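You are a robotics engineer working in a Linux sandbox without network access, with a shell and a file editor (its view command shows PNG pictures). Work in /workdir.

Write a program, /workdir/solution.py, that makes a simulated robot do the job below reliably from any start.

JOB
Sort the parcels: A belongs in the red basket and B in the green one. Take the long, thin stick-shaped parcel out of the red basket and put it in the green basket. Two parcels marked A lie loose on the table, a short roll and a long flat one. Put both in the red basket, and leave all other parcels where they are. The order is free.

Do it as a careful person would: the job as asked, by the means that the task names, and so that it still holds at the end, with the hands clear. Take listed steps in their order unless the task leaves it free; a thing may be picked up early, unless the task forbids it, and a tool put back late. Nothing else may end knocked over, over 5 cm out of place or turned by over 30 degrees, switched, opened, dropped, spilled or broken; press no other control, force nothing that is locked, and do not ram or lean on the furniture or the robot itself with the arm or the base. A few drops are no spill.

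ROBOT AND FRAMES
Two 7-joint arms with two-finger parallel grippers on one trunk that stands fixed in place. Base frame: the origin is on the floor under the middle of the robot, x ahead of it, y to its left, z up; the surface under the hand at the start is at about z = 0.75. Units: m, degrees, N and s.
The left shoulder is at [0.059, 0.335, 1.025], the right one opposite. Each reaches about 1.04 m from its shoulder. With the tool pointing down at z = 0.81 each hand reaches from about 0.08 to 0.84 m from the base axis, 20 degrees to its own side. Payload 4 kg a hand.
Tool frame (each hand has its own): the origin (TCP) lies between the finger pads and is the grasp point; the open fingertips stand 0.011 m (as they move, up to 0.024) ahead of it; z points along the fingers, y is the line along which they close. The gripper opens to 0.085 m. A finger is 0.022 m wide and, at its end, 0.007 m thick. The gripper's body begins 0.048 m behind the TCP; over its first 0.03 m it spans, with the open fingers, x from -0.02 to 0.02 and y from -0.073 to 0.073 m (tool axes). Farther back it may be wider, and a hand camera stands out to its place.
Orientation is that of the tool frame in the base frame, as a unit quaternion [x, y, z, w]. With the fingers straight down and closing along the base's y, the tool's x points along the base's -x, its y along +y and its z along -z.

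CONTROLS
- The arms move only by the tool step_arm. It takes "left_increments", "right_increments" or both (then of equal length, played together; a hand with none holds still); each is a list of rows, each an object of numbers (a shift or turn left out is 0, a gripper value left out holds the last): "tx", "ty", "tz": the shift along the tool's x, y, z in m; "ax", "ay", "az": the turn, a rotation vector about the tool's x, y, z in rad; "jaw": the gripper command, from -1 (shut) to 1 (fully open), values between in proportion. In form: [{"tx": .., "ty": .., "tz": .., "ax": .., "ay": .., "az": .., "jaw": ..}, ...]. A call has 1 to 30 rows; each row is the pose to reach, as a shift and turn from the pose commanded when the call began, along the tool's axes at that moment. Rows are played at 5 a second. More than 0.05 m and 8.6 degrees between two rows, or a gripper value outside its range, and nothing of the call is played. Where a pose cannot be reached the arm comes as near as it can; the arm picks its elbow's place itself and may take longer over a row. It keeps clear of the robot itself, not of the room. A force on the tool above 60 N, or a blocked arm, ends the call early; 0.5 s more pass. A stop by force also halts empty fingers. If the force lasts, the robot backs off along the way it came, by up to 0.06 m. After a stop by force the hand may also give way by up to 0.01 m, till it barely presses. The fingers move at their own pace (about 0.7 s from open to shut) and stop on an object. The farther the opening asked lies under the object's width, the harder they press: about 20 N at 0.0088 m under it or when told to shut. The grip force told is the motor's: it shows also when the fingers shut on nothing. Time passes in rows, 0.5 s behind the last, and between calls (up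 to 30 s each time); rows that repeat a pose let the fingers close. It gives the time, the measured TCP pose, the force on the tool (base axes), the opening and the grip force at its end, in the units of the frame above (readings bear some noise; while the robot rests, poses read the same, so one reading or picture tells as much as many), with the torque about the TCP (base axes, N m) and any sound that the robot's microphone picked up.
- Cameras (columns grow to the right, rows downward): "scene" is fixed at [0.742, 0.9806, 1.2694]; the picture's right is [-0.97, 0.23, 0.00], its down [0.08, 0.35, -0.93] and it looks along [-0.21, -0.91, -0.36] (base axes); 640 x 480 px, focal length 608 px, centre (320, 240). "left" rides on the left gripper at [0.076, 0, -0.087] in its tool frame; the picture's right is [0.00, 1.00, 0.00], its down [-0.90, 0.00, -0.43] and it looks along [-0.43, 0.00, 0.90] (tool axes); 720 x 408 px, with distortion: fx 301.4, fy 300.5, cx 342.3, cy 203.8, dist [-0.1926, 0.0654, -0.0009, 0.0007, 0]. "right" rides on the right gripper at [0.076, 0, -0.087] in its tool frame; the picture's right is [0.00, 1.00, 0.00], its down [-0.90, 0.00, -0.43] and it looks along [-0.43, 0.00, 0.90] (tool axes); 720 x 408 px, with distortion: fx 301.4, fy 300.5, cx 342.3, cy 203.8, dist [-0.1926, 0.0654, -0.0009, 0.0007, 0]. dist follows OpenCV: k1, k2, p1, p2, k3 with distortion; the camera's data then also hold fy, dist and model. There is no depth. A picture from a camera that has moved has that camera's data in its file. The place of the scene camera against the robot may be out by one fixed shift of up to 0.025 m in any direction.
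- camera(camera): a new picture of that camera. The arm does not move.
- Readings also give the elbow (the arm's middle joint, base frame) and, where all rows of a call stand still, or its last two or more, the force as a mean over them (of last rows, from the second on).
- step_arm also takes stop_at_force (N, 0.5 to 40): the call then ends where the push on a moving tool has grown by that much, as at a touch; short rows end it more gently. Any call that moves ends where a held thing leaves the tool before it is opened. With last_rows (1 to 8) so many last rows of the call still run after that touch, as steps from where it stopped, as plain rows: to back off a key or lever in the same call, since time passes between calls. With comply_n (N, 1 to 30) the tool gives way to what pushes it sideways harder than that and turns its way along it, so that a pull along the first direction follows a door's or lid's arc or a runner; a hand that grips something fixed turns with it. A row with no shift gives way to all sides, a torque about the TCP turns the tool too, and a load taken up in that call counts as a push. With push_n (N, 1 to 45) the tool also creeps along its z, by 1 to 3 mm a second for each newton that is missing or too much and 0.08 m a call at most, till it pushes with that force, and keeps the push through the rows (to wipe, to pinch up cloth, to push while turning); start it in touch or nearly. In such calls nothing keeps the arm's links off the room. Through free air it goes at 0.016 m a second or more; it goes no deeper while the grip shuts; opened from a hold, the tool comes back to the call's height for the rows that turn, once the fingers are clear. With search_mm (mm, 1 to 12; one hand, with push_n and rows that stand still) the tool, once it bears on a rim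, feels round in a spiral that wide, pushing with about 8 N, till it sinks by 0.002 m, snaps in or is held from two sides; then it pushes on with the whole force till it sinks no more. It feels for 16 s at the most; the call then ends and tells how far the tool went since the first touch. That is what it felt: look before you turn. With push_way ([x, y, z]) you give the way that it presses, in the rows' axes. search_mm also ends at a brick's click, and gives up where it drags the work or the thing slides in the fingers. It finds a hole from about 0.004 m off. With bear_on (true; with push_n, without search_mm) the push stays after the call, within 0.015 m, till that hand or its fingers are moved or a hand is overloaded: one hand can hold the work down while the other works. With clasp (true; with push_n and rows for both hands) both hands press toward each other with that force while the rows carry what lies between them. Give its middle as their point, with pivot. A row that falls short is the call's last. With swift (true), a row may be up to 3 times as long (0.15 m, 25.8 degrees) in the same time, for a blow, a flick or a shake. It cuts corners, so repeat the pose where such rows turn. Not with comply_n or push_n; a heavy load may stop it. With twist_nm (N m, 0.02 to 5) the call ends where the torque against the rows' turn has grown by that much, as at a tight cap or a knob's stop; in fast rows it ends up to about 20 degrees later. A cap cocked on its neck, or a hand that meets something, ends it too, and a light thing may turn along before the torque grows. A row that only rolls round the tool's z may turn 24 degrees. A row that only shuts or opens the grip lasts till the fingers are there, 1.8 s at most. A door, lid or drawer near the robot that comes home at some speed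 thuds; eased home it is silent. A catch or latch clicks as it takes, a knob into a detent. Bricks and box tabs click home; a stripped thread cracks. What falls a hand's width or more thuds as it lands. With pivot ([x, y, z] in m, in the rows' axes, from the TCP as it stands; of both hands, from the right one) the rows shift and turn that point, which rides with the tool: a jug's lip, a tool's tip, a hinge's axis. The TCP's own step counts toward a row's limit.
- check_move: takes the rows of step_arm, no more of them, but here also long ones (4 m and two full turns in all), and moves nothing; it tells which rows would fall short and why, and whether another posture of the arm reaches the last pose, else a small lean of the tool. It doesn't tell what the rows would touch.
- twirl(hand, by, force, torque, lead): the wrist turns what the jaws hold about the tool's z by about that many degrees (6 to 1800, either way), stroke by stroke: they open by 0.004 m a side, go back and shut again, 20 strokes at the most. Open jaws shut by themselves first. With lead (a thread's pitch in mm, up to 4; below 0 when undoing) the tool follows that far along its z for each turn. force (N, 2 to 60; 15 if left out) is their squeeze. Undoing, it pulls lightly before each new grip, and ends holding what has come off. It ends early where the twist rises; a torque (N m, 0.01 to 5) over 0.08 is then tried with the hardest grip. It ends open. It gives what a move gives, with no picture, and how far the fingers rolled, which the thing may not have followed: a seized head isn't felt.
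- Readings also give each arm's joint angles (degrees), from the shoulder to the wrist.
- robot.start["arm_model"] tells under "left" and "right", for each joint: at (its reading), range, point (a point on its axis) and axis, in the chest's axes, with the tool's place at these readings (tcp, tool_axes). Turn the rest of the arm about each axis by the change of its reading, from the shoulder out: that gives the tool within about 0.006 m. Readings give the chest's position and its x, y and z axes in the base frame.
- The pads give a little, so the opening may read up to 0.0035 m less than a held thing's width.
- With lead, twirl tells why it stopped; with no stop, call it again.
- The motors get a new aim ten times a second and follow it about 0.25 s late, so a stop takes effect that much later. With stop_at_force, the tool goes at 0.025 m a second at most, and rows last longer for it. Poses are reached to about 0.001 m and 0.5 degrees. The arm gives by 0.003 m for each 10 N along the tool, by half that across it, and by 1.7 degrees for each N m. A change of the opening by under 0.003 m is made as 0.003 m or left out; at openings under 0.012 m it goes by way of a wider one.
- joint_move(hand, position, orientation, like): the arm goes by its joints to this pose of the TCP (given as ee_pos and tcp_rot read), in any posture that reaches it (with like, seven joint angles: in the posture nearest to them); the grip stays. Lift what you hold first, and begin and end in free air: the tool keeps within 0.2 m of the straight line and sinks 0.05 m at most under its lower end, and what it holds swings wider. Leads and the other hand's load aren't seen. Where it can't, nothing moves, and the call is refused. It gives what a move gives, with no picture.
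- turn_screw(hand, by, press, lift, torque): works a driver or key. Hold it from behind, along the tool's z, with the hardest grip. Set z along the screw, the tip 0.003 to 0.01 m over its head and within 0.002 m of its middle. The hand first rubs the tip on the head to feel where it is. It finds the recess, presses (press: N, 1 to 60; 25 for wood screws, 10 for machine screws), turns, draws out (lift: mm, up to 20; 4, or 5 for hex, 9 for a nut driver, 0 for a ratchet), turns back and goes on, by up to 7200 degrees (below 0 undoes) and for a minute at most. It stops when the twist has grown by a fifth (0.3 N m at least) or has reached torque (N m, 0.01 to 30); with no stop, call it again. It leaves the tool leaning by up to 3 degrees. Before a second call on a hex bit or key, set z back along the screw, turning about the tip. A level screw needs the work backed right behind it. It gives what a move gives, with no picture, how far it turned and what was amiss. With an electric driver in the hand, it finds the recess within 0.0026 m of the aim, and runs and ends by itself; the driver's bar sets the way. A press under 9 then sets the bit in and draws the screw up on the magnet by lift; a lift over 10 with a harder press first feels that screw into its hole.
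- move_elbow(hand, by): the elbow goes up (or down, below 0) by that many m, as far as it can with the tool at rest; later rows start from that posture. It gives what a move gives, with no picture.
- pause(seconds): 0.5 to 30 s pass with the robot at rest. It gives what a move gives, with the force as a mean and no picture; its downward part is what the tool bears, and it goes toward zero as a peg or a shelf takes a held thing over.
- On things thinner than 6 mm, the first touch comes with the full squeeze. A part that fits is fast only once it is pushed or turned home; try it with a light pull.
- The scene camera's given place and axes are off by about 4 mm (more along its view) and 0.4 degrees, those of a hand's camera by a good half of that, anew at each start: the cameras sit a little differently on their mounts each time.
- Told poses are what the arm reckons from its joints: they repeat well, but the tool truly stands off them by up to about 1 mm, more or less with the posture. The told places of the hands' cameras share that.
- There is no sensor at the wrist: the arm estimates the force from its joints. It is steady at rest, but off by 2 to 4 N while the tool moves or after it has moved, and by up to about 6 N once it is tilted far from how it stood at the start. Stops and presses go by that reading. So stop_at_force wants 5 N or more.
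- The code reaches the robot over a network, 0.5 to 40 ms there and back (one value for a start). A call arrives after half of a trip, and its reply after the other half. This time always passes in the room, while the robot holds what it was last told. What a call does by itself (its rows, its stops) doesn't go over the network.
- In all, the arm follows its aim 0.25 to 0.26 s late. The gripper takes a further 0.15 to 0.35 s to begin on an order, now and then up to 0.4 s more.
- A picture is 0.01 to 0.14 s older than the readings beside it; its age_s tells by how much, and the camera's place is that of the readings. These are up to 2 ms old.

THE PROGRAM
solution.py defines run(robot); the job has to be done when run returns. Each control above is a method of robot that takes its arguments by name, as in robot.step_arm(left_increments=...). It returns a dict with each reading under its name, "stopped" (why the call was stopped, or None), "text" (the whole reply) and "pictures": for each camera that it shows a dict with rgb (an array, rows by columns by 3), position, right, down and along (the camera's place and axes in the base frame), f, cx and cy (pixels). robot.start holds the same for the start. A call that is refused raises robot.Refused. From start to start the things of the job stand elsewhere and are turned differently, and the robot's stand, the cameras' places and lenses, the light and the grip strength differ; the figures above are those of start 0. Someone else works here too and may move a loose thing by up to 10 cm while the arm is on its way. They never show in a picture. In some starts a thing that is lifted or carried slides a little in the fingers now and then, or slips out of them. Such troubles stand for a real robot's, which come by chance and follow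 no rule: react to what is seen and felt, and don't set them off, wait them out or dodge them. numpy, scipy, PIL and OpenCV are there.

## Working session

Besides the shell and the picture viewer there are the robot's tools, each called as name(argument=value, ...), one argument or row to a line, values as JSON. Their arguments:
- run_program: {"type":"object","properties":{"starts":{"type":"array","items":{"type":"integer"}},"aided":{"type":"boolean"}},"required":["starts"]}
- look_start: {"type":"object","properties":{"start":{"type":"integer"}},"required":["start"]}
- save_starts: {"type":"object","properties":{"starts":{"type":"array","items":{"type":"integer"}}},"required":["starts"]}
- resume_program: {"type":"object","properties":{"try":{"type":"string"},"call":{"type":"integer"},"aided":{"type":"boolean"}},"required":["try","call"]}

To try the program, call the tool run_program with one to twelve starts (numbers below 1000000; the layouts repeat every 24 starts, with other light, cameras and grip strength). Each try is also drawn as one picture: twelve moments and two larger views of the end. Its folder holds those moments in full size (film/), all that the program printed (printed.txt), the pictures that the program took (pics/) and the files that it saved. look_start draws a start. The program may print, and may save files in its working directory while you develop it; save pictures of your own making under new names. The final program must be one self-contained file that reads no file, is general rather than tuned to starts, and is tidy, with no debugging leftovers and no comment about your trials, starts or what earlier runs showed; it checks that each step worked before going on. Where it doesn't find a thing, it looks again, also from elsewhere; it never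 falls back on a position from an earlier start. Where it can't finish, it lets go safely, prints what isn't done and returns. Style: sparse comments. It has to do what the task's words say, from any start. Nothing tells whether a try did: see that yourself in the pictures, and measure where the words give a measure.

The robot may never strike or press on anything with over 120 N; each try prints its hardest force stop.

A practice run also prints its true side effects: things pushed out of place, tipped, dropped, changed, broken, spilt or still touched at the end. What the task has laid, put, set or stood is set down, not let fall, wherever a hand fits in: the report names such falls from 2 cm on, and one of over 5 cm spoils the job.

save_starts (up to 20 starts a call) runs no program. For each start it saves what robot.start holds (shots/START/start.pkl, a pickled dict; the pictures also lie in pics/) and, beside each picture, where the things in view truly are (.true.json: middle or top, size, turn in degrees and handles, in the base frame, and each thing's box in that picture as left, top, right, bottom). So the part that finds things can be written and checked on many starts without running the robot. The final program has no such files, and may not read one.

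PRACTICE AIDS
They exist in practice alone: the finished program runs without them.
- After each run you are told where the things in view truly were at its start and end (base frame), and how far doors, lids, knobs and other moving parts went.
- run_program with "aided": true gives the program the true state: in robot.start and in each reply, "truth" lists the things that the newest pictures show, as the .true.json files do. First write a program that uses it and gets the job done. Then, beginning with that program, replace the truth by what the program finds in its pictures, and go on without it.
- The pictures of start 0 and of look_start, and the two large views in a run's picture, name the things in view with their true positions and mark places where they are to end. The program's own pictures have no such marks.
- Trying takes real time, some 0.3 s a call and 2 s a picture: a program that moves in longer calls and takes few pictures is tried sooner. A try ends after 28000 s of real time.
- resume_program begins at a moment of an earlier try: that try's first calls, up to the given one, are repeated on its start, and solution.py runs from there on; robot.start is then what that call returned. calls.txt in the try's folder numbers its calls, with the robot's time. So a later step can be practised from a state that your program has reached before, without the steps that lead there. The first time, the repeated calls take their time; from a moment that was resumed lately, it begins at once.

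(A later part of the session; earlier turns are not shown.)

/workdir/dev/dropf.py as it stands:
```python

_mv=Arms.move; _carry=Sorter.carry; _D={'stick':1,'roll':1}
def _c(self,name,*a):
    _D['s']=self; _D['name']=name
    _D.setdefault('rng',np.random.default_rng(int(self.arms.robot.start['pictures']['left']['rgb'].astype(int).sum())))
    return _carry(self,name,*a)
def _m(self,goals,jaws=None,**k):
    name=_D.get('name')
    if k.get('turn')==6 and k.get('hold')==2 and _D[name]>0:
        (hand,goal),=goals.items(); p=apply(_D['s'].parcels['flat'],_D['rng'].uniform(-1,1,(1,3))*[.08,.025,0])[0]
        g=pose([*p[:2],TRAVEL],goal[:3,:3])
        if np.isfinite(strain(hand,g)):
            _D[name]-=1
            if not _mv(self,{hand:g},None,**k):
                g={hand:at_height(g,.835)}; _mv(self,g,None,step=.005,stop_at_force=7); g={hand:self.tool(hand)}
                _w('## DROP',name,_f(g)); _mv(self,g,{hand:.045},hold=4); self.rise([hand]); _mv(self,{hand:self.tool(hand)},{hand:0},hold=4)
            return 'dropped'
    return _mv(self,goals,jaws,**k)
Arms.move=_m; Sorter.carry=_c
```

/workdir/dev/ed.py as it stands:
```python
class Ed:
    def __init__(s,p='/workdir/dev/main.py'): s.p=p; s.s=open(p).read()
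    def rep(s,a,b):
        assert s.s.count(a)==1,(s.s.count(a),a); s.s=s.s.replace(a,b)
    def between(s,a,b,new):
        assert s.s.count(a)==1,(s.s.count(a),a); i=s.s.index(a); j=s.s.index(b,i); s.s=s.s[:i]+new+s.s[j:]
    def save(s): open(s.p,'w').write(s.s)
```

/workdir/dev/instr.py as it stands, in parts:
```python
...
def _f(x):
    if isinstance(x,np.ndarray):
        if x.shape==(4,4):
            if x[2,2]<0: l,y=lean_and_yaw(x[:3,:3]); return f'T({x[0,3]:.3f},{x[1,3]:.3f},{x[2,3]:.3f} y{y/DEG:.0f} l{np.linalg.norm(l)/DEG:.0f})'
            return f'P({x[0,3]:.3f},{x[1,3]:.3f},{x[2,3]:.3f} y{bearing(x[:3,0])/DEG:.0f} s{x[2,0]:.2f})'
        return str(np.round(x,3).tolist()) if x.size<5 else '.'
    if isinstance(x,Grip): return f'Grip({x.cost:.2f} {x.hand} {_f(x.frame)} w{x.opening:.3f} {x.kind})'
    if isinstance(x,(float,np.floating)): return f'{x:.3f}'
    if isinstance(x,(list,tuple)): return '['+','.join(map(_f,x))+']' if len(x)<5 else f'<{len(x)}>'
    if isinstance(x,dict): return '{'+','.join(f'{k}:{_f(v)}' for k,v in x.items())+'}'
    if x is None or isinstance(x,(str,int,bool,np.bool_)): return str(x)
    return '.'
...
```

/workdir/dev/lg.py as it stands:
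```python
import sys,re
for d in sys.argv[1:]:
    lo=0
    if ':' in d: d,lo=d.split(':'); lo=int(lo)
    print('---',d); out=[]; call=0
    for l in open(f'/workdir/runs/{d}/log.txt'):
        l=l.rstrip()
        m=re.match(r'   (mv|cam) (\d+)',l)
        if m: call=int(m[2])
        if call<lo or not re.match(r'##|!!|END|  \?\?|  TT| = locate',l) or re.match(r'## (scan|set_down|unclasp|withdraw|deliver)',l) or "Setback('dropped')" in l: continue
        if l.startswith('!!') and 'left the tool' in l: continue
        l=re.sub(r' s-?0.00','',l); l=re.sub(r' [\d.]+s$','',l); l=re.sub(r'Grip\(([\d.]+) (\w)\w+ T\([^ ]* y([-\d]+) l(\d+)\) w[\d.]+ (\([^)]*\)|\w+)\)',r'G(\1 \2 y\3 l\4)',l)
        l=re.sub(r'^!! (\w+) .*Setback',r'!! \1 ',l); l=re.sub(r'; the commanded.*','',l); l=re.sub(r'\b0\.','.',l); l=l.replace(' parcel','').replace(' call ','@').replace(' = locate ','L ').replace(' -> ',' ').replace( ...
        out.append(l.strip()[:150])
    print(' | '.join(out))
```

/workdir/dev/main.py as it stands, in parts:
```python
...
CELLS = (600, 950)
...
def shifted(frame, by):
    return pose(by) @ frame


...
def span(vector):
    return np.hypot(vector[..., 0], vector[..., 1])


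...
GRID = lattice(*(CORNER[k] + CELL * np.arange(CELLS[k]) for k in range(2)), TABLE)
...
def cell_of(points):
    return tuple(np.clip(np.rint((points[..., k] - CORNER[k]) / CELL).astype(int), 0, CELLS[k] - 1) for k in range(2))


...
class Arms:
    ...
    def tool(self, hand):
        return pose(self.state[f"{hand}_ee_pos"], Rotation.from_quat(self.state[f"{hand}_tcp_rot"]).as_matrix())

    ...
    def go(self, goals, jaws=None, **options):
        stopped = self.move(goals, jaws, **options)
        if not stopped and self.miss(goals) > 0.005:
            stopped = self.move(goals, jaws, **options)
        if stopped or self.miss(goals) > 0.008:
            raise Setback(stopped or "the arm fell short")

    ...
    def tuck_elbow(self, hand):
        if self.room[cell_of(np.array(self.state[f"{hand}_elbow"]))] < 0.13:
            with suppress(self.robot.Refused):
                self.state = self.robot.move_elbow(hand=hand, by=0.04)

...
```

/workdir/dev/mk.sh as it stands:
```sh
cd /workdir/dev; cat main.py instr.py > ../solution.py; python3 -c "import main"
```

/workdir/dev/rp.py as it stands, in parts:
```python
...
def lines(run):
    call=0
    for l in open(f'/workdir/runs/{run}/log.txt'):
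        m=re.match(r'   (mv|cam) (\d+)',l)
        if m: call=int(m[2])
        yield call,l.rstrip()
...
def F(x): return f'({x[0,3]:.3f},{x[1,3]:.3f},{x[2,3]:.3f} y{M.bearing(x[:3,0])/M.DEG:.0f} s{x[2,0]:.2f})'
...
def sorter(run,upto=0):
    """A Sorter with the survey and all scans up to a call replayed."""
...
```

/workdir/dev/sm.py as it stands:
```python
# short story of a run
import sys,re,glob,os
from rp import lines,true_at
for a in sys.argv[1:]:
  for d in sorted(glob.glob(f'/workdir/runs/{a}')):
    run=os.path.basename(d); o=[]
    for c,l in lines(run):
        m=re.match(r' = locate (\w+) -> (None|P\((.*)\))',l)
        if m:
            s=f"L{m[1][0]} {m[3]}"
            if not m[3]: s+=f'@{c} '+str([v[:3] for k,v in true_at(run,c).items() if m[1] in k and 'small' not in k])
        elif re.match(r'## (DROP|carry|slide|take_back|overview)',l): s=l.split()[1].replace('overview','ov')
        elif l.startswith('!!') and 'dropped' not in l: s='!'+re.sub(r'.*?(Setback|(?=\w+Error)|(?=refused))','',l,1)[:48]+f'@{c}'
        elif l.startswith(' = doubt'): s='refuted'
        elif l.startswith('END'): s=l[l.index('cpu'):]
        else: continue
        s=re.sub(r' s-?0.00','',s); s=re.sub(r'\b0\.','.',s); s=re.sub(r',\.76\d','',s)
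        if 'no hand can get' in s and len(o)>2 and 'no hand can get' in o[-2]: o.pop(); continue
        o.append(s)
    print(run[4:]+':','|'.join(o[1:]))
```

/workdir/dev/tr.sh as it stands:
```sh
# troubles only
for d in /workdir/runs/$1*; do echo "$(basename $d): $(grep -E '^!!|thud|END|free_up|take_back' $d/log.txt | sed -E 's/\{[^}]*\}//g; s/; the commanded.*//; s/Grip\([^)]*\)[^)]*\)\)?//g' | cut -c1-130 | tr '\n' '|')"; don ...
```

run_program(
  starts=[17],
  aided=true,
)

```text
start 17: the program ran to its end; ended at 331 s after 191 calls; force stops 0; side effects: none; picture: runs/025_start17/film.png
truly, at the start (base frame, m): thin stick parcel middle [0.744, 0.184, 0.766], turned -20.0 degrees; green basket top [0.842, -0.213, 0.754], turned -43.0 degrees; long flat parcel middle [0.508, 0.257, 0.76], turned -84.0 degrees; red basket top [0.763, 0.246, 0.754], turned -91.0 degrees; short roll parcel middle [0.457, 0.022, 0.761], turned -67.0 degrees; parcel 4253 8915 middle [0.734, -0.19, 0.771], turned -46.0 degrees
truly, at the end (base frame, m): thin stick parcel middle [0.871, -0.271, 0.766], turned 0.0 degrees; green basket top [0.842, -0.213, 0.754], turned -43.0 degrees; long flat parcel middle [0.703, 0.245, 0.787], turned -88.0 degrees; red basket top [0.763, 0.246, 0.754], turned -91.0 degrees; short roll parcel middle [0.707, 0.209, 0.765], turned -20.0 degrees; small flat parcel middle [0.68, 0.313, 0.761], turned -109.0 degrees
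truly, parts that move: right drawer of the table slides from 0 (shut) to 310 (open) mm: 0 at the start, 0 to 0 on the way, 0 at the end
All three parcels are in their baskets.
```

```bash
cd /workdir/dev && grep -c move_elbow ../runs/025_start17/calls.txt; grep move_elbow ../runs/025_start17/calls.txt | tr '\n' ' '; grep -E "^!!|\?\?|END" ../runs/025_start17/log.txt | cut -c1-220; python3 - <<'E'
from rp import *
run='025_start17'; cs=[int(l.split()[0]) for l in open(f'/workdir/runs/{run}/calls.txt') if 'move_elbow' in l]
for c,l in lines(run):
    m=re.match(r'   mv .*right:.*-> .*(T\([^)]*\)) F.* j(\[[^]]*\])',l)
    if m and any(-2<=c-k<=4 for k in cs):
        j=np.radians(eval(m[2])); print('  ',c,round(-.333+.421*np.sin(j[1])*np.sin(j[0]),3),m[1],m[2])
E
```

```text
0
  ?? call 39 stopped in row 28 (left hand): the held thing left the tool; the commanded pose is now the measured one
!! set_down left T(0.456,-0.161,0.780 y-44 l13) Setback('it slipped from the fingers') call 40
  ?? call 61 stopped in row 7 (right hand): the held thing left the tool; the commanded pose is now the measured one
!! carry stick Grip(0.85 right T(-0.009,0.000,0.018 y0 l28) w0.066 ('stick', 'right', 0, 28)) P(0.872,-0.270,0.766 y0 s0.00) Setback('stopped in row 7 (right hand): the held thing left the tool; the commanded pose is now
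  ?? call 82 stopped in row 7 (right hand): the held thing left the tool; the commanded pose is now the measured one
!! carry stick Grip(0.32 right T(-0.006,0.000,0.017 y0 l20) w0.066 ('stick', 'right', 0, 20)) P(0.855,-0.254,0.766 y10 s0.00) Setback('stopped in row 7 (right hand): the held thing left the tool; the commanded pose is no
END elbow -0.5069 cpu 34 MB 270
```

```bash
cd /workdir/dev && awk '{$1="";$2="";$3="";$4="";print}' ../runs/025_start17/calls.txt | cut -c1-40 | sort | uniq -c | head; sed -n 1,4p ../runs/025_start17/calls.txt; python3 -W ignore - <<'E'
from rp import *
run='025_start17'
S=sorter(run); r=S.arms.room
print(r.shape,r.min(),r.max(),[round(float(r[M.cell_of(np.array([.3,y,1.3]))]),3) for y in (-.7,-.6,-.5,-.4,0,.8)])
prev=0
for c,l in lines(run):
    m=re.match(r'   mv .*right:.*-> .*(T\([^)]*\)) F.* j(\[[^]]*\])',l)
    if c>prev+1: print('gap',prev,c)
    prev=c
    if m:
        j=np.radians(eval(m[2])); y=round(-.333+.421*np.sin(j[1])*np.sin(j[0]),3)
        if y<-.41: print('  ',c,y,m[1],m[2])
E
```

```text
    191    
1 8.9 s joint_move
2 17.1 s joint_move
3 18.4 s step_arm
4 18.4 s camera
(600, 950) 0.0 0.75600004 [0.0, 0.036, 0.136, 0.236, 0.636, 0.078]
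gap 0 3
   63 -0.419 T(0.440,-0.470,1.100 y0 l0) [-48, 16, -37, 81, 9, 86, 11]
   84 -0.514 T(0.440,-0.470,1.100 y-0 l0) [-66, 28, -74, 81, 26, 91, -6]
   85 -0.43 T(0.459,-0.289,1.130 y0 l10) [-52, 17, -77, 85, 21, 82, -25]
gap 85 87
gap 109 111
gap 145 147
```

```bash
cd /workdir/dev && python3 -W ignore - <<'E'
from rp import *
import os
o=[]
for d in sorted(glob.glob('/workdir/runs/0[12]*/log.txt')):
    run=d.split('/')[-2]; prev=None
    for c,l in lines(run):
        m=re.match(r'   mv .*right:.*-> .*(T\([^)]*\)) F.* j(\[[^]]*\])',l)
        if m:
            j=np.radians(eval(m[2])); y=round(-.333+.421*np.sin(j[1])*np.sin(j[0]),3)
            if '0.440,-0.470' in l: o.append((y,run,c,m[2],prev))
            prev=(m[1],m[2])
for x in sorted(o)[:10]: print(*x)
print(len(o))
E
cat > /workdir/solution.py <<'E'
exec(open('/workdir/dev/main.py').read()) if False else None
E
cat main.py - > /workdir/solution.py <<'E'

def run(robot):
    a=Arms(robot)
    def show(): print(np.round(a.tool('right')[:3,3],4),a.state['right_elbow'],a.state['right_joint angles'],a.state['right_width'],a.state['t'],a.state['stopped'])
    show(); a.room=np.zeros(CELLS)
    for _ in range(3): a.tuck_elbow('right'); show()
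    print(a.state['text'][:300])
    a.go({'right':shifted(a.tool('right'),-.05*Z)}); show()
E
```

```text
-0.514 025_start17 84 [-66, 28, -74, 81, 26, 91, -6] ('T(0.431,-0.137,0.935 y-49 l20)', '[27, 23, -20, 104, 32, 60, -113]')
-0.458 024_start11 4105 [-60, 20, -58, 81, 17, 87, 3] ('T(0.660,-0.290,1.120 y-0 l34)', '[-29, 24, -52, 82, 34, 53, -29]')
-0.456 024_start11 2148 [-59, 20, -56, 81, 17, 87, 4] ('T(0.660,-0.289,1.121 y0 l34)', '[-28, 23, -50, 82, 33, 52, -28]')
-0.456 024_start12 667 [-59, 20, -56, 80, 17, 88, 4] ('T(0.660,-0.288,1.121 y0 l34)', '[-28, 23, -51, 82, 34, 52, -28]')
-0.455 024_start16 1590 [-58, 20, -54, 81, 16, 88, 5] ('T(0.661,-0.289,1.120 y0 l34)', '[-28, 23, -50, 82, 33, 52, -28]')
-0.449 024_start13 806 [-58, 19, -54, 81, 16, 87, 5] ('T(0.660,-0.290,1.120 y-0 l34)', '[-26, 23, -47, 82, 31, 52, -27]')
-0.448 024_start12 1004 [-57, 19, -53, 81, 15, 87, 6] ('T(0.660,-0.290,1.120 y-0 l34)', '[-27, 23, -48, 82, 32, 51, -27]')
-0.44 024_start11 2569 [-55, 18, -50, 81, 14, 87, 6] ('T(0.660,-0.291,1.120 y0 l34)', '[-26, 22, -46, 82, 30, 51, -26]')
-0.44 024_start16 2044 [-55, 18, -49, 81, 14, 87, 7] ('T(0.660,-0.291,1.120 y-0 l34)', '[-26, 22, -47, 82, 31, 51, -26]')
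-0.438 024_start11 4443 [-54, 18, -47, 81, 13, 86, 7] ('T(0.660,-0.291,1.120 y-0 l34)', '[-25, 22, -44, 82, 29, 51, -25]')
899
```

resume_program(
  try="023_start65",
  call=100,
  aided=true,
)

```text
start 65: the program ran to its end; ended at 196 s after 4 calls; force stops 0; side effects: none; picture: runs/026_start65/film.png
truly, at the start (base frame, m): thin stick parcel middle [0.744, 0.184, 0.766], turned -20.0 degrees; green basket top [0.842, -0.213, 0.754], turned -43.0 degrees; long flat parcel middle [0.508, 0.257, 0.76], turned -84.0 degrees; red basket top [0.763, 0.245, 0.754], turned -91.0 degrees; short roll parcel middle [0.457, 0.022, 0.761], turned -67.0 degrees; small flat parcel middle [0.68, 0.313, 0.761], turned -109.0 degrees; red basket middle [0.763, 0.245, 0.81], turned -91.0 degrees; square parcel middle [0.698, 0.126, 0.77], turned -96.0 degrees; left drawer of the table middle [0.548, 0.36, 0.655], slid to 0.0 (shut 0.0, open 0.31); parcel 4253 8915 middle [0.734, -0.19, 0.771], turned -46.0 degrees
truly, at the end (base frame, m): thin stick parcel middle [0.514, -0.198, 0.762], turned -84.0 degrees; green basket top [0.842, -0.213, 0.754], turned -43.0 degrees; long flat parcel middle [0.508, 0.257, 0.76], turned -84.0 degrees; red basket top [0.763, 0.245, 0.754], turned -91.0 degrees; short roll parcel middle [0.457, 0.022, 0.761], turned -67.0 degrees; right drawer of the table middle [0.548, -0.24, 0.655], slid to 0.0 (shut 0.0, open 0.31); parcel 4253 8915 middle [0.734, -0.19, 0.771], turned -46.0 degrees; green basket middle [0.842, -0.213, 0.81], turned -43.0 degrees; parcel 2041 4531 middle [0.812, -0.106, 0.775], turned -39.0 degrees; square parcel middle [0.698, 0.126, 0.77], turned -96.0 degrees; small flat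 parcel middle [0.68, 0.313, 0.761], turned -109.0 degrees
truly, parts that move: left drawer of the table slides from 0 (shut) to 310 (open) mm: 0 at the start, 0 to 0 on the way, 0 at the end; right drawer of the table slides from 0 (shut) to 310 (open) mm: 0 at the start, 0 to 0 on the way, 0 at the end
[ 0.5207 -0.2461  0.9343] [0.2791, -0.525, 1.326] [-40.1, 44.9, -57.8, 91.1, 10.2, 60.4, 83.0] 0.0664 191.3 None
[ 0.5206 -0.2463  0.9343] [0.2732, -0.4732, 1.358] [-32.3, 38.1, -40.9, 91.4, -4.5, 60.0, 95.9] 0.0664 192.7 None
[ 0.5206 -0.2463  0.9344] [0.273, -0.4231, 1.376] [-22.1, 33.8, -23.1, 91.8, -16.9, 61.9, 106.8] 0.0664 194.1 None
[ 0.5206 -0.2464  0.9344] [0.274, -0.396, 1.381] [-15.6, 32.4, -12.7, 92.1, -23.1, 63.7, 112.2] 0.0664 195.2 None
t: 195.2
left_ee_pos: [0.4401, 0.4699, 1.0998]
left_tcp_rot: [1.0, -0.002, 0.003, 0.0]
left_force: [-2.1, 0.9, -1.4]
left_wrist_torque: [-0.23, -0.16, 0.01]
left_width: 0.0853
left_finger_force: 0.0
left_joint angles: [-15.6, 12.3, 6.3, 82.7, -1.4, 84.9, 22.1]
left_elbow: [0.145, 0.3592, 1.4361]
rig
[ 0.5209 -0.2468  0.885 ] [0.2989, -0.404, 1.3631] [-16.0, 36.7, -13.3, 95.4, -23.4, 56.7, 115.2] 0.0664 196.4 None
```

```bash
cd /workdir/dev && cat main.py instr.py dropf.py > ../solution.py
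```

```text
(no output)
```

run_program(
  starts=[12,13,14,16],
  aided=true,
)

```text
start 12: the program ran to its end; ended at 484 s after 272 calls; force stops 0; side effects: none; picture: runs/027_start12/film.png
truly, at the start (base frame, m): thin stick parcel middle [0.794, 0.084, 0.766], turned -20.0 degrees; green basket top [0.769, -0.386, 0.754], turned 0.0 degrees; long flat parcel middle [0.499, 0.286, 0.76], turned 31.0 degrees; red basket top [0.813, 0.145, 0.754], turned -91.0 degrees; short roll parcel middle [0.528, 0.02, 0.761], turned 55.0 degrees
truly, at the end (base frame, m): thin stick parcel middle [0.805, -0.394, 0.769], turned -60.0 degrees; long flat parcel middle [0.745, 0.154, 0.786], turned 86.0 degrees; red basket top [0.813, 0.145, 0.754], turned -91.0 degrees; short roll parcel middle [0.772, 0.102, 0.765], turned -30.0 degrees; parcel 4253 8915 middle [0.674, -0.443, 0.771], turned -3.0 degrees; parcel 2041 4531 middle [0.674, -0.328, 0.775], turned 4.0 degrees
All three parcels are in their baskets.

start 13: the program ran to its end; ended at 351 s after 198 calls; force stops 0; side effects: none; picture: runs/027_start13/film.png
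truly, at the start (base frame, m): thin stick parcel middle [0.744, 0.184, 0.766], turned -20.0 degrees; green basket top [0.771, -0.43, 0.754], turned -86.0 degrees; long flat parcel middle [0.503, 0.32, 0.76], turned -75.0 degrees; red basket top [0.763, 0.246, 0.754], turned -91.0 degrees; short roll parcel middle [0.423, -0.15, 0.761], turned 33.0 degrees; right drawer of the table middle [0.548, -0.24, 0.655], slid to 0.0 (shut 0.0, open 0.31); parcel 4253 8915 middle [0.707, -0.339, 0.771], turned -89.0 degrees
truly, at the end (base frame, m): thin stick parcel middle [0.766, -0.454, 0.769], turned -150.0 degrees; long flat parcel middle [0.702, 0.248, 0.787], turned -90.0 degrees; red basket top [0.763, 0.245, 0.754], turned -91.0 degrees; short roll parcel middle [0.73, 0.198, 0.765], turned -30.0 degrees; parcel 4253 8915 middle [0.707, -0.339, 0.771], turned -89.0 degrees; small flat parcel middle [0.68, 0.313, 0.761], turned -109.0 degrees
truly, parts that move: right drawer of the table slides from 0 (shut) to 310 (open) mm: 0 at the start, 0 to 0 on the way, 0 at the end; left drawer of the table slides from 0 (shut) to 310 (open) mm: 0 at the start, 0 to 0 on the way, 0 at the end
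All three parcels are in their baskets.

start 14: the program ran to its end; ended at 390 s after 230 calls; force stops 0; side effects: none; picture: runs/027_start14/film.png
truly, at the start (base frame, m): thin stick parcel middle [0.744, 0.134, 0.766], turned -20.0 degrees; green basket top [0.838, -0.375, 0.754], turned 174.0 degrees; long flat parcel middle [0.491, 0.121, 0.76], turned 119.0 degrees; red basket top [0.763, 0.196, 0.754], turned -91.0 degrees; short roll parcel middle [0.444, -0.449, 0.761], turned 171.0 degrees
truly, at the end (base frame, m): thin stick parcel middle [0.791, -0.341, 0.766], turned -40.0 degrees; long flat parcel middle [0.695, 0.215, 0.785], turned 90.0 degrees; red basket top [0.763, 0.195, 0.754], turned -91.0 degrees; short roll parcel middle [0.717, 0.162, 0.765], turned 150.0 degrees
All three parcels are in their baskets.

start 16: the program ran to its end; ended at 444 s after 260 calls; force stops 0; side effects: none; picture: runs/027_start16/film.png
truly, at the start (base frame, m): thin stick parcel middle [0.694, 0.134, 0.766], turned -20.0 degrees; green basket top [0.851, -0.258, 0.754], turned -78.0 degrees; long flat parcel middle [0.41, 0.322, 0.76], turned -71.0 degrees; red basket top [0.713, 0.195, 0.754], turned -91.0 degrees; short roll parcel middle [0.543, -0.009, 0.761], turned -143.0 degrees
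truly, at the end (base frame, m): thin stick parcel middle [0.846, -0.281, 0.769], turned -150.0 degrees; long flat parcel middle [0.655, 0.201, 0.786], turned -87.0 degrees; red basket top [0.713, 0.195, 0.754], turned -91.0 degrees; short roll parcel middle [0.66, 0.158, 0.765], turned 160.0 degrees; small flat parcel middle [0.63, 0.263, 0.761], turned -109.0 degrees
All three parcels are in their baskets.
```

```bash
cd /workdir/dev; python3 -W ignore sm.py '027*'
```

```text
start12: carry|DROP|carry|carry|carry|DROP|carry|carry|!('the fingers did not get hold of it') call 176@176|slide|carry|slide|carry_flat|cpu 57 MB 272
start13: carry|DROP|carry|carry|DROP|carry|slide|carry_flat|cpu 41 MB 268
start14: carry|DROP|carry|carry|DROP|carry|!('it has moved') call 139@139|carry|slide|carry_flat|cpu 56 MB 276
start16: carry|DROP|ov|carry|carry|carry|DROP|carry|slide|carry_flat|cpu 67 MB 263
```

```bash
cd /workdir/dev && sed -i "s/r' = locate (\\\\w+) -> /r' = locate (\\\\w+).* -> /" sm.py && python3 lg.py 027_start12 | cut -c1-6000; python3 -W ignore sm.py 027_start16
```

```text
--- 027_start12
## overview .000@2 | L stick [] P(.795,.082,.766 y-20) | ## carry stick G(5.43 l y1 l13) P(.545,-.133,.762 y-30)@30 | TT thin stick [.795,.085,.917] -19.0 180 [.905,.929]@37 | TT thin stick [.589,.253,.916] -29.0 179 [.904,.928]@38 | TT thin stick [.59,.254,.864] -29.0 170 [.839,.89]@39 | ## DROP stick {left:T(.543,.282,.876 y-29 l14)} | TT thin stick [.605,.243,.777] -63.0 89 [.748,.806]@40 | L stick [P(.795,.082,.766 y-20)] P(.605,.241,.779 y-61 s-.09) | ## carry stick G(.98 l y0 l35) P(.530,-.178,.762 y-105)@64 | TT thin stick [.584,.288,.865] -65.0 90 [.836,.894]@71 | TT thin stick [.584,.287,.913] -65.0 90 [.884,.942]@72 | TT thin stick [.53,-.179,.914] -105.0 90 [.893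,.934]@73 | TT thin stick [.531,-.18,.769] -105.0 90 [.749,.789]@74 | L stick [P(.795,.082,.766 y-20)] P(.534,-.183,.762 y75) | ## carry stick G(.34 r y0 l22) P(.806,-.398,.766 y120)@81 | TT thin stick [.534,-.181,.765] -105.0 90 [.75,.779]@87 | TT thin stick [.544,-.145,.858] -105.0 90 [.843,.873]@88 | TT thin stick [.543,-.145,.92] -105.0 90 [.905,.934]@89 | TT thin stick [.805,-.394,.921] -60.0 90 [.906,.936]@90 | TT thin stick [.804,-.395,.771] -60.0 90 [.755,.787]@92 | L stick [P(.795,.082,.766 y-20)] P(.808,-.396,.766 y-60) | L roll [] P(.528,.020,.761 y55) | ## carry roll G(.39 l y0 l20) P(.772,.102,.765 y-30)@118 | TT short roll [.508,-.009,.856] 55.0 0 [.844,.867]@125 | TT short roll [.508,-.008,.917] 55.0 0 [.906,.928]@126 | TT short roll [.497,.249,.916] -30.0 0 [.905,.927]@127 | TT short roll [.497,.249,.816] -30.0 0 [.805,.827]@128 | ## DROP roll {left:T(.491,.251,.835 y-30 l20)} | TT short roll [.496,.25,.781] -31.0 0 [.77,.792]@129 | L roll [P(.528,.020,.761 y55)] P(.499,.253,.781 y-42) | ## carry roll G(.00 l y0 l0) P(.560,.133,.761 y-75)@152 | TT short roll [.499,.253,.781] -40.0 0 [.77,.792]@158 | TT short roll [.498,.253,.919] -40.0 0 [.908,.93]@159 | TT short roll [.559,.135,.919] -76.0 1 [.908,.931]@160 | TT short roll [.56,.135,.773] -76.0 1 [.761,.784]@161 | TT short roll [.561,.134,.761] -76.0 0 [.75,.772]@162 | L roll [P(.528,.020,.761 y55)] P(.561,.135,.761 y-76) | ## carry roll G(.08 l y0 l11) P(.756,.111,.765 y-30)@167 | TT short roll [.629,.145,.761] -75.0 0 [.75,.772]@171 | !! carry ('the fingers did not get hold of it')@176 | L roll [P(.528,.020,.761 y55),P(.561,.135,.761 y-76)] P(.630,.145,.761 y-75) | ## free_up roll@189 | ## slide roll Grip(.41 left T(-.002,.002,.037 y74 l19) w0.000 ('left',np.float64(.0),np.float64(.0),np.float64(.011),17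))@189 | TT short roll [.575,.16,.761] -77.0 0 [.75,.772]@197 | TT short roll [.57,.161,.761] -77.0 0 [.75,.772]@198 | L roll [P(.528,.020,.761 y55),P(.561,.135,.761 y-76)] P(.571,.160,.761 y-78) | ## carry roll G(.68 l y0 l20) P(.772,.102,.765 y-30)@201 | TT short roll [.562,.194,.855] -77.0 0 [.844,.866]@208 | TT short roll [.562,.195,.917] -77.0 0 [.906,.928]@209 | TT short roll [.772,.102,.917] -30.0 1 [.906,.929]@210 | TT short roll [.772,.102,.768] -30.0 0 [.757,.779]@212 | TT short roll [.772,.102,.765] -30.0 0 [.754,.776]@213 | L roll [P(.528,.020,.761 y55),P(.561,.135,.761 y-76)] P(.771,.102,.765 y-30) | L flat [] P(.501,.286,.760 y31) | ## slide flat Grip(.25 left T(.000,-.006,.023 y-90 l15) w0.085 ('left',np.float64(.0),np.float64(.0),np.float64(.01),15))@228 | TT long flat [.532,.235,.76] 32.0 0 [.75,.77]@237 | TT long flat [.534,.233,.76] 88.0 0 [.75,.77]@238 | TT long flat [.576,.227,.76] 87.0 0 [.75,.77]@239 | L flat [] P(.577,.228,.760 y86) | ## carry_flat {left:G(.00 l y180 l4),right:G(.00 r y-88 l24)} P(.745,.152,.810 y85)@243 | TT long flat [.574,.227,.77] 87.0 1 [.757,.782]@253 | TT long flat [.574,.227,.906] 87.0 1 [.894,.917]@254 | TT long flat [.744,.152,.905] 86.0 1 [.892,.917]@255 | TT long flat [.743,.152,.816] 86.0 1 [.804,.829]@257 | TT long flat [.744,.153,.794] 86.0 1 [.783,.805]@258 | TT long flat [.745,.154,.786] 86.0 5 [.767,.806]@259 | L flat [] P(.745,.151,.787 y85) | END elbow -.4027 cpu 57 MB 272
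start16: Ls .693,.132 y-19|carry|DROP|ov|Ls .379,.322,.782 y-75|carry|Ls .396,.043 y-75|carry|Ls .847,-.283 y30|Lr .545,-.009 y37|carry|DROP|Lr .444,.273,.781 y-146|carry|Lr .658,.155 y-20|Lf .410,.321 y-71|slide|Lf .458,.229 y-89|carry_flat|Lf .657,.196,.805 y-88|cpu 67 MB 263
```

```bash
cd /workdir/dev && python3 - <<'E'
from ed import Ed
e=Ed()
e.rep('''        roomy = GRID[self.arms.room > 0.17]
        spot = roomy[span(roomy - spot).argmin()]
''','''        too_near_wall = np.maximum(0.17 - self.arms.room, 0)
        spot = GRID.reshape(-1, 3)[np.argmin(span(GRID - spot) + 9 * too_near_wall)]
''')
e.rep('''        self.room = np.ones(CELLS)
''','''        self.room = np.ones(CELLS)  # level distance to the room's walls
''')
e.save()
E
sed -i 's/if isinstance(x,(list,tuple)): return/if isinstance(x,list) and all(isinstance(i,np.ndarray) for i in x): return "."\n    if isinstance(x,(list,tuple)): return/' instr.py; sh mk.sh
```

```text
(no output)
```

run_program(
  starts=[67,68,69,70,71,72,73,74,75,76],
)

```text
start 67: the program ran to its end; ended at 318 s after 171 calls; force stops 0; side effects: none; picture: runs/028_start67/film.png
truly, at the start (base frame, m): thin stick parcel middle [0.744, 0.084, 0.766], turned -20.0 degrees; green basket top [0.864, -0.398, 0.754], turned 74.0 degrees; long flat parcel middle [0.519, 0.362, 0.76], turned -139.0 degrees; red basket top [0.763, 0.146, 0.754], turned -91.0 degrees; short roll parcel middle [0.446, -0.335, 0.761], turned -84.0 degrees
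truly, at the end (base frame, m): thin stick parcel middle [0.863, -0.373, 0.766], turned -180.0 degrees; green basket top [0.864, -0.398, 0.754], turned 74.0 degrees; long flat parcel middle [0.705, 0.152, 0.786], turned -87.0 degrees; red basket top [0.763, 0.145, 0.754], turned -91.0 degrees; short roll parcel middle [0.715, 0.102, 0.765], turned -30.0 degrees
All three parcels are in their baskets.

start 68: the program ran to its end; ended at 406 s after 224 calls; force stops 0; side effects: none; picture: runs/028_start68/film.png
truly, at the start (base frame, m): thin stick parcel middle [0.694, 0.134, 0.766], turned -20.0 degrees; green basket top [0.797, -0.315, 0.754], turned 32.0 degrees; long flat parcel middle [0.438, 0.078, 0.76], turned 104.0 degrees; red basket top [0.713, 0.196, 0.754], turned -91.0 degrees; short roll parcel middle [0.414, -0.378, 0.761], turned -92.0 degrees; square parcel middle [0.648, 0.076, 0.77], turned -96.0 degrees; red basket middle [0.713, 0.196, 0.81], turned -91.0 degrees; small flat parcel middle [0.63, 0.263, 0.761], turned -109.0 degrees; parcel 2041 4531 middle [0.686, -0.317, 0.775], turned 37.0 degrees; tiny parcel middle [0.734, 0.069, 0.761], turned -2.0 degrees
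truly, at the end (base frame, m): thin stick parcel middle [0.805, -0.299, 0.766], turned -40.0 degrees; long flat parcel middle [0.654, 0.201, 0.787], turned 92.0 degrees; red basket top [0.713, 0.195, 0.754], turned -91.0 degrees; short roll parcel middle [0.658, 0.158, 0.765], turned -20.0 degrees; parcel 2041 4531 middle [0.686, -0.317, 0.775], turned 37.0 degrees; small flat parcel middle [0.63, 0.263, 0.761], turned -109.0 degrees
truly, parts that move: right drawer of the table slides from 0 (shut) to 310 (open) mm: 0 at the start, 0 to 0 on the way, 0 at the end
All three parcels are in their baskets.

start 69: the program ran to its end; ended at 295 s after 158 calls; force stops 0; side effects: none; picture: runs/028_start69/film.png
truly, at the start (base frame, m): thin stick parcel middle [0.744, 0.134, 0.766], turned -20.0 degrees; green basket top [0.873, -0.214, 0.754], turned 82.0 degrees; long flat parcel middle [0.445, 0.163, 0.76], turned -174.0 degrees; red basket top [0.763, 0.195, 0.754], turned -91.0 degrees; short roll parcel middle [0.551, -0.2, 0.761], turned -84.0 degrees
truly, at the end (base frame, m): thin stick parcel middle [0.87, -0.183, 0.766], turned -170.0 degrees; long flat parcel middle [0.701, 0.195, 0.787], turned 87.0 degrees; red basket top [0.763, 0.195, 0.754], turned -91.0 degrees; short roll parcel middle [0.722, 0.15, 0.765], turned -30.0 degrees
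truly, parts that move: right drawer of the table slides from 0 (shut) to 310 (open) mm: 0 at the start, 0 to 0 on the way, 0 at the end
All three parcels are in their baskets.

start 70: the program ran to its end; ended at 401 s after 222 calls; force stops 0; side effects: none; picture: runs/028_start70/film.png
truly, at the start (base frame, m): thin stick parcel middle [0.744, 0.134, 0.766], turned -20.0 degrees; green basket top [0.752, -0.225, 0.754], turned 0.0 degrees; long flat parcel middle [0.49, 0.566, 0.76], turned -80.0 degrees; red basket top [0.763, 0.196, 0.754], turned -91.0 degrees; short roll parcel middle [0.49, -0.176, 0.761], turned 65.0 degrees; parcel 2041 4531 middle [0.657, -0.167, 0.775], turned 4.0 degrees; square parcel middle [0.698, 0.076, 0.77], turned -96.0 degrees; parcel 4253 8915 middle [0.657, -0.282, 0.771], turned -3.0 degrees; green basket middle [0.752, -0.225, 0.81], turned 0.0 degrees; small flat parcel middle [0.68, 0.263, 0.761], turned -109.0 degrees
truly, at the end (base frame, m): thin stick parcel middle [0.804, -0.184, 0.766], turned -150.0 degrees; green basket top [0.752, -0.225, 0.754], turned 0.0 degrees; long flat parcel middle [0.698, 0.203, 0.787], turned -90.0 degrees; red basket top [0.763, 0.195, 0.754], turned -91.0 degrees; parcel 4253 8915 middle [0.657, -0.282, 0.771], turned -3.0 degrees
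All three parcels are in their baskets.

start 71: the program ran to its end; ended at 357 s after 191 calls; force stops 0; side effects: none; picture: runs/028_start71/film.png
truly, at the start (base frame, m): thin stick parcel middle [0.694, 0.134, 0.766], turned -20.0 degrees; green basket top [0.743, -0.274, 0.754], turned -89.0 degrees; long flat parcel middle [0.494, 0.283, 0.76], turned 96.0 degrees; red basket top [0.713, 0.195, 0.754], turned -91.0 degrees; short roll parcel middle [0.501, -0.226, 0.761], turned 49.0 degrees; small flat parcel middle [0.63, 0.263, 0.761], turned -109.0 degrees
truly, at the end (base frame, m): thin stick parcel middle [0.77, -0.318, 0.766], turned -61.0 degrees; green basket top [0.743, -0.274, 0.754], turned -89.0 degrees; long flat parcel middle [0.654, 0.206, 0.786], turned 93.0 degrees; red basket top [0.713, 0.195, 0.754], turned -91.0 degrees; short roll parcel middle [0.656, 0.157, 0.765], turned 160.0 degrees; small flat parcel middle [0.63, 0.263, 0.761], turned -109.0 degrees
All three parcels are in their baskets.

start 72: the program ran to its end; ended at 332 s after 179 calls; force stops 0; side effects: none; picture: runs/028_start72/film.png
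truly, at the start (base frame, m): thin stick parcel middle [0.744, 0.134, 0.766], turned -20.0 degrees; green basket top [0.876, -0.257, 0.754], turned -131.0 degrees; long flat parcel middle [0.402, 0.092, 0.76], turned -82.0 degrees; red basket top [0.763, 0.196, 0.754], turned -91.0 degrees; short roll parcel middle [0.537, -0.15, 0.761], turned -106.0 degrees
truly, at the end (base frame, m): thin stick parcel middle [0.844, -0.316, 0.766], turned -40.0 degrees; long flat parcel middle [0.702, 0.194, 0.787], turned -90.0 degrees; red basket top [0.763, 0.196, 0.754], turned -91.0 degrees; short roll parcel middle [0.723, 0.153, 0.765], turned -30.0 degrees
truly, parts that move: right drawer of the table slides from 0 (shut) to 310 (open) mm: 0 at the start, 0 to 0 on the way, 0 at the end; left drawer of the table slides from 0 (shut) to 310 (open) mm: 0 at the start, 0 to 0 on the way, 0 at the end
All three parcels are in their baskets.

start 73: the program ran to its end; ended at 330 s after 172 calls; force stops 0; side effects: none; picture: runs/028_start73/film.png
truly, at the start (base frame, m): thin stick parcel middle [0.794, 0.134, 0.766], turned -20.0 degrees; green basket top [0.802, -0.244, 0.754], turned -72.0 degrees; long flat parcel middle [0.484, 0.158, 0.76], turned -169.0 degrees; red basket top [0.813, 0.195, 0.754], turned -91.0 degrees; short roll parcel middle [0.487, -0.098, 0.761], turned -47.0 degrees; small flat parcel middle [0.73, 0.263, 0.761], turned -109.0 degrees; parcel 4253 8915 middle [0.719, -0.171, 0.771], turned -75.0 degrees
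truly, at the end (base frame, m): thin stick parcel middle [0.797, -0.306, 0.766], turned -30.0 degrees; green basket top [0.802, -0.244, 0.754], turned -72.0 degrees; long flat parcel middle [0.74, 0.206, 0.786], turned -90.0 degrees; red basket top [0.813, 0.195, 0.754], turned -91.0 degrees; short roll parcel middle [0.759, 0.163, 0.765], turned -30.0 degrees
All three parcels are in their baskets.

start 74: the program ran to its end; ended at 319 s after 174 calls; force stops 0; side effects: none; picture: runs/028_start74/film.png
truly, at the start (base frame, m): thin stick parcel middle [0.694, 0.184, 0.766], turned -20.0 degrees; green basket top [0.622, -0.364, 0.754], turned -20.0 degrees; long flat parcel middle [0.389, 0.433, 0.76], turned 88.0 degrees; red basket top [0.713, 0.245, 0.754], turned -91.0 degrees; short roll parcel middle [0.479, -0.006, 0.761], turned -108.0 degrees; small flat parcel middle [0.63, 0.313, 0.761], turned -109.0 degrees; square parcel middle [0.648, 0.126, 0.77], turned -96.0 degrees
truly, at the end (base frame, m): thin stick parcel middle [0.657, -0.365, 0.766], turned -80.0 degrees; green basket top [0.622, -0.364, 0.754], turned -20.0 degrees; long flat parcel middle [0.658, 0.252, 0.786], turned 90.0 degrees; red basket top [0.713, 0.245, 0.754], turned -91.0 degrees; short roll parcel middle [0.656, 0.209, 0.765], turned -20.0 degrees; parcel 4253 8915 middle [0.513, -0.386, 0.771], turned -22.0 degrees; green basket middle [0.622, -0.364, 0.81], turned -20.0 degrees; parcel 2041 4531 middle [0.552, -0.278, 0.775], turned -15.0 degrees; small flat parcel middle [0.63, 0.313, 0.761], turned -109.0 degrees
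All three parcels are in their baskets.

start 75: the program ran to its end; ended at 377 s after 199 calls; force stops 0; side effects: none; picture: runs/028_start75/film.png
truly, at the start (base frame, m): thin stick parcel middle [0.744, 0.184, 0.766], turned -20.0 degrees; green basket top [0.808, -0.243, 0.754], turned -39.0 degrees; long flat parcel middle [0.425, 0.421, 0.76], turned 45.0 degrees; red basket top [0.763, 0.245, 0.754], turned -91.0 degrees; short roll parcel middle [0.38, -0.057, 0.761], turned 128.0 degrees
truly, at the end (base frame, m): thin stick parcel middle [0.833, -0.293, 0.766], turned 10.0 degrees; green basket top [0.808, -0.243, 0.754], turned -39.0 degrees; long flat parcel middle [0.702, 0.245, 0.787], turned 93.0 degrees; red basket top [0.763, 0.245, 0.754], turned -91.0 degrees; short roll parcel middle [0.705, 0.207, 0.765], turned 150.0 degrees; small flat parcel middle [0.68, 0.313, 0.761], turned -109.0 degrees
All three parcels are in their baskets.

start 76: the program ran to its end; ended at 393 s after 226 calls; force stops 0; side effects: none; picture: runs/028_start76/film.png
truly, at the start (base frame, m): thin stick parcel middle [0.744, 0.084, 0.766], turned -20.0 degrees; green basket top [0.689, -0.413, 0.754], turned 161.0 degrees; long flat parcel middle [0.488, 0.068, 0.76], turned -80.0 degrees; red basket top [0.763, 0.146, 0.754], turned -91.0 degrees; short roll parcel middle [0.427, -0.142, 0.761], turned -143.0 degrees
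truly, at the end (base frame, m): thin stick parcel middle [0.61, -0.391, 0.766], turned -130.0 degrees; long flat parcel middle [0.697, 0.156, 0.786], turned -91.0 degrees; red basket top [0.763, 0.145, 0.754], turned -91.0 degrees; short roll parcel middle [0.714, 0.107, 0.765], turned -30.0 degrees; green basket middle [0.689, -0.413, 0.81], turned 161.0 degrees
All three parcels are in their baskets.
```

```bash
cd /workdir/dev; sh tr.sh 028 | cut -c1-700; grep -c move_elbow ../runs/028*/calls.txt | tr '\n' ' '
```

```text
028_start67: END elbow -0.435 cpu 29 MB 263|
028_start68: !! carry stick  P(0.830,-0.265,0.766 y-10 s0.00) Setback('stopped in row 7 (right hand): the held thing left the tool|!! carry stick  P(0.821,-0.252,0.766 y-120 s0.00) Setback('the fingers did not get hold of it') call 76|!! carry roll  P(0.455,-0.148,0.761 y-90 s0.00) Setback('stopped in row 7 (right hand): the held thing left the tool|END elbow -0.4421 cpu 39 MB 267|
028_start69: END elbow -0.4131 cpu 28 MB 263|
028_start70: !! carry roll  P(0.707,0.161,0.765 y160 s0.00) Setback('the fingers did not get hold of it') call 109|END elbow -0.465 cpu 40 MB 263|
028_start71: !! carry stick  P(0.702,-0.325,0.766 y-120 s0.00) Setback('the fingers did not get hold of it') call 54|END elbow -0.376 cpu 33 MB 263|
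028_start72: !! carry stick  P(0.837,-0.290,0.766 y180 s0.00) Setback('the fingers did not get hold of it') call 55|END elbow -0.3821 cpu 31 MB 269|
028_start73: END elbow -0.398 cpu 30 MB 263|
028_start74: !! carry stick  P(0.656,-0.370,0.766 y-80 s0.00) Setback('the fingers did not get hold of it') call 53|END elbow -0.3809 cpu 31 MB 268|
028_start75: !! set_down left T(0.440,-0.059,0.776 y-90 l0) Setback('it slipped from the fingers') call 95|END elbow -0.4089 cpu 34 MB 266|
028_start76: !! carry stick  P(0.515,-0.178,0.762 y-105 s0.00) Setback('stopped in row 6 (left hand): the held thing left the tool|## free_up stick call 60|!! carry roll  P(0.500,-0.148,0.761 y45 s0.00) Setback('the fingers did not get hold of it') call 140|END elbow -0.387 cpu 42 MB 272|
../runs/028_start67/calls.txt:0 ../runs/028_start68/calls.txt:0 ../runs/028_start69/calls.txt:0 ../runs/028_start70/calls.txt:0 ../runs/028_start71/calls.txt:0 ../runs/028_start72/calls.txt:0 ../runs/028_start73/calls.txt:0 ../runs/028_start74/calls.txt:0 ../runs/028_start75/calls.txt:0 ../runs/028_start76/calls.txt:0 
```

View /workdir/runs/028_start70/film.png

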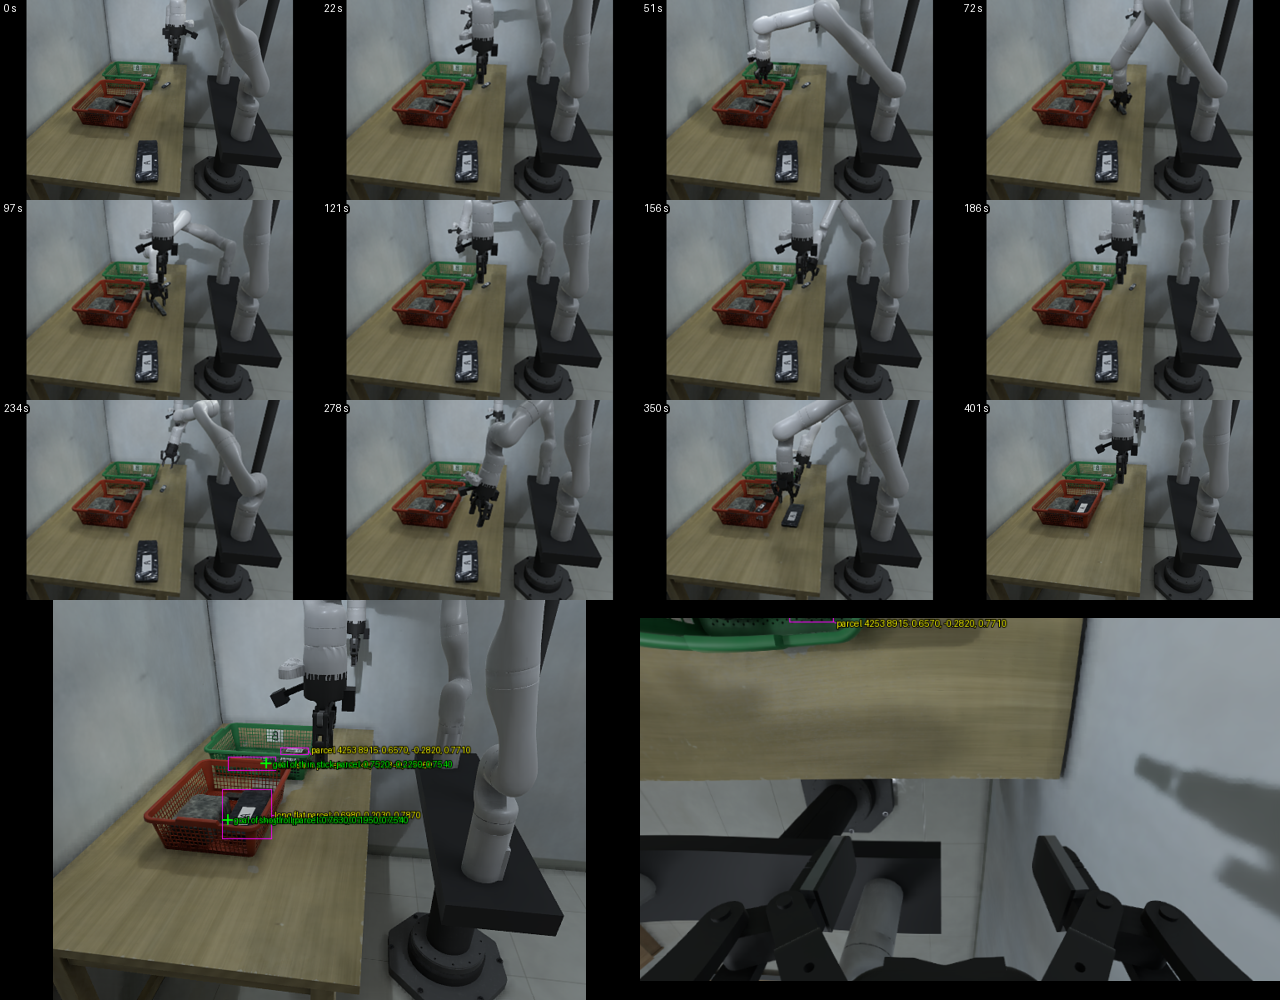

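```bash
cd /workdir/dev && python3 -W ignore sm.py 028_start68 '028_start7[012456]' | sed "s/('the fingers did not get hold of it') call [0-9]*/EMPTY/g; s/('stopped in row[^@]*/SLIP/g"; for f in ../runs/028*/log.txt; do grep -o "stopped in row [0-9]* ([a-z ]*): [^;]*" $f | sed 's/[0-9.]\+/N/g'; done | sort | uniq -c
```

```text
start68: Ls .695,.131 y-19|carry|Ls .441,-.135 y-31|carry|!SLIP@53|Ls .406,-.129 y-52|carry|!EMPTY@76|Ls .406,-.228 y-51|carry|Ls .805,-.298 y-40|Lr .415,-.377 y-92|carry|!SLIP@138|Lr .415,-.390 y-92|carry|Lr .456,-.148 y-90|carry|Lr .657,.157 y-19|Lf .439,.076 y-77|carry_flat|Lf .655,.196,.787 y-90|cpu 39 MB 267
start70: Ls .745,.133 y-20|carry|Ls .502,.149 y-59|carry|Ls .805,-.184 y30|Lr .491,-.176 y65|carry|Lr .441,-.149 y75|carry|!EMPTY@109|Lr .506,-.114 y83|carry|Lr .725,.186 y80|Lf .491,.567 y-80|slide|Lf .518,.232 y-79|slide|Lf .520,.228 y-80|slide|Lf .520,.228 y86|carry_flat|Lf .698,.199,.787 y-91|cpu 40 MB 263
start71: Ls .690,.131 y-19|carry|Ls .453,.012 y-74|carry|!EMPTY@54|Ls .519,.068 y-71|carry|Ls .768,-.315 y-61|Lr .499,-.225 y49|carry|Lr .471,-.146 y60|carry|Lr .652,.155 y-20|Lf .494,.281 y-84|slide|Lf .458,.227 y-91|carry_flat|Lf .650,.201,.787 y-88|cpu 33 MB 263
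start72: Ls .744,.133 y-19|carry|Ls .517,.161 y-75|carry|!EMPTY@55|Ls .558,.069 y-72|carry|Ls .844,-.319 y-39|Lr .540,-.151 y74|carry|Lr .722,.154 y-30|Lf .404,.092 y-82|slide|Lf .516,.199 y-89|carry_flat|Lf .704,.191,.805 y-92|cpu 31 MB 269
start74: Ls .697,.183 y-19|carry|Ls .399,.148 y-75|carry|!EMPTY@53|Ls .386,.055 y-74|carry|Ls .655,-.367 y-80|Lr .480,-.009 y72|carry|Lr .659,.209 y-20|Lf .392,.434 y88|slide|Lf .461,.228 y88|carry_flat|Lf .662,.247,.787 y-91|cpu 31 MB 268
start75: Ls .740,.180 y-19|carry|Ls .485,.070 y-31|carry|Ls .833,-.293 y10|Lr .379,-.057 y-53|carry|!('it slipped from the fingers') call 95@95|Lr .440,-.132 y-93|carry|Lr .440,-.132 y-90|carry|Lr .701,.205 y-31|Lf .423,.417 y45|slide|Lf .514,.230 y-90|carry_flat|Lf .704,.226,.823 y-88|cpu 34 MB 266
start76: Ls .741,.082 y-20|carry|!SLIP@37|Ls .733,.076 y-21|slide|Ls .732,.099 y-21|carry|Ls .517,-.179 y76|carry|Ls .611,-.390 y50|Lr .428,-.142 y37|carry|!EMPTY@140|Lr .442,-.207 y37|carry|Lr .502,-.147 y45|carry|Lr .711,.105 y-30|Lf .485,.067 y-80|carry_flat|Lf .694,.150,.787 y87|cpu 42 MB 272
     38 stopped in row N (left hand): the force on the tool changed by as much as was asked
      9 stopped in row N (left hand): the held thing left the tool
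     27 stopped in row N (right hand): the force on the tool changed by as much as was asked
      6 stopped in row N (right hand): the held thing left the tool
```

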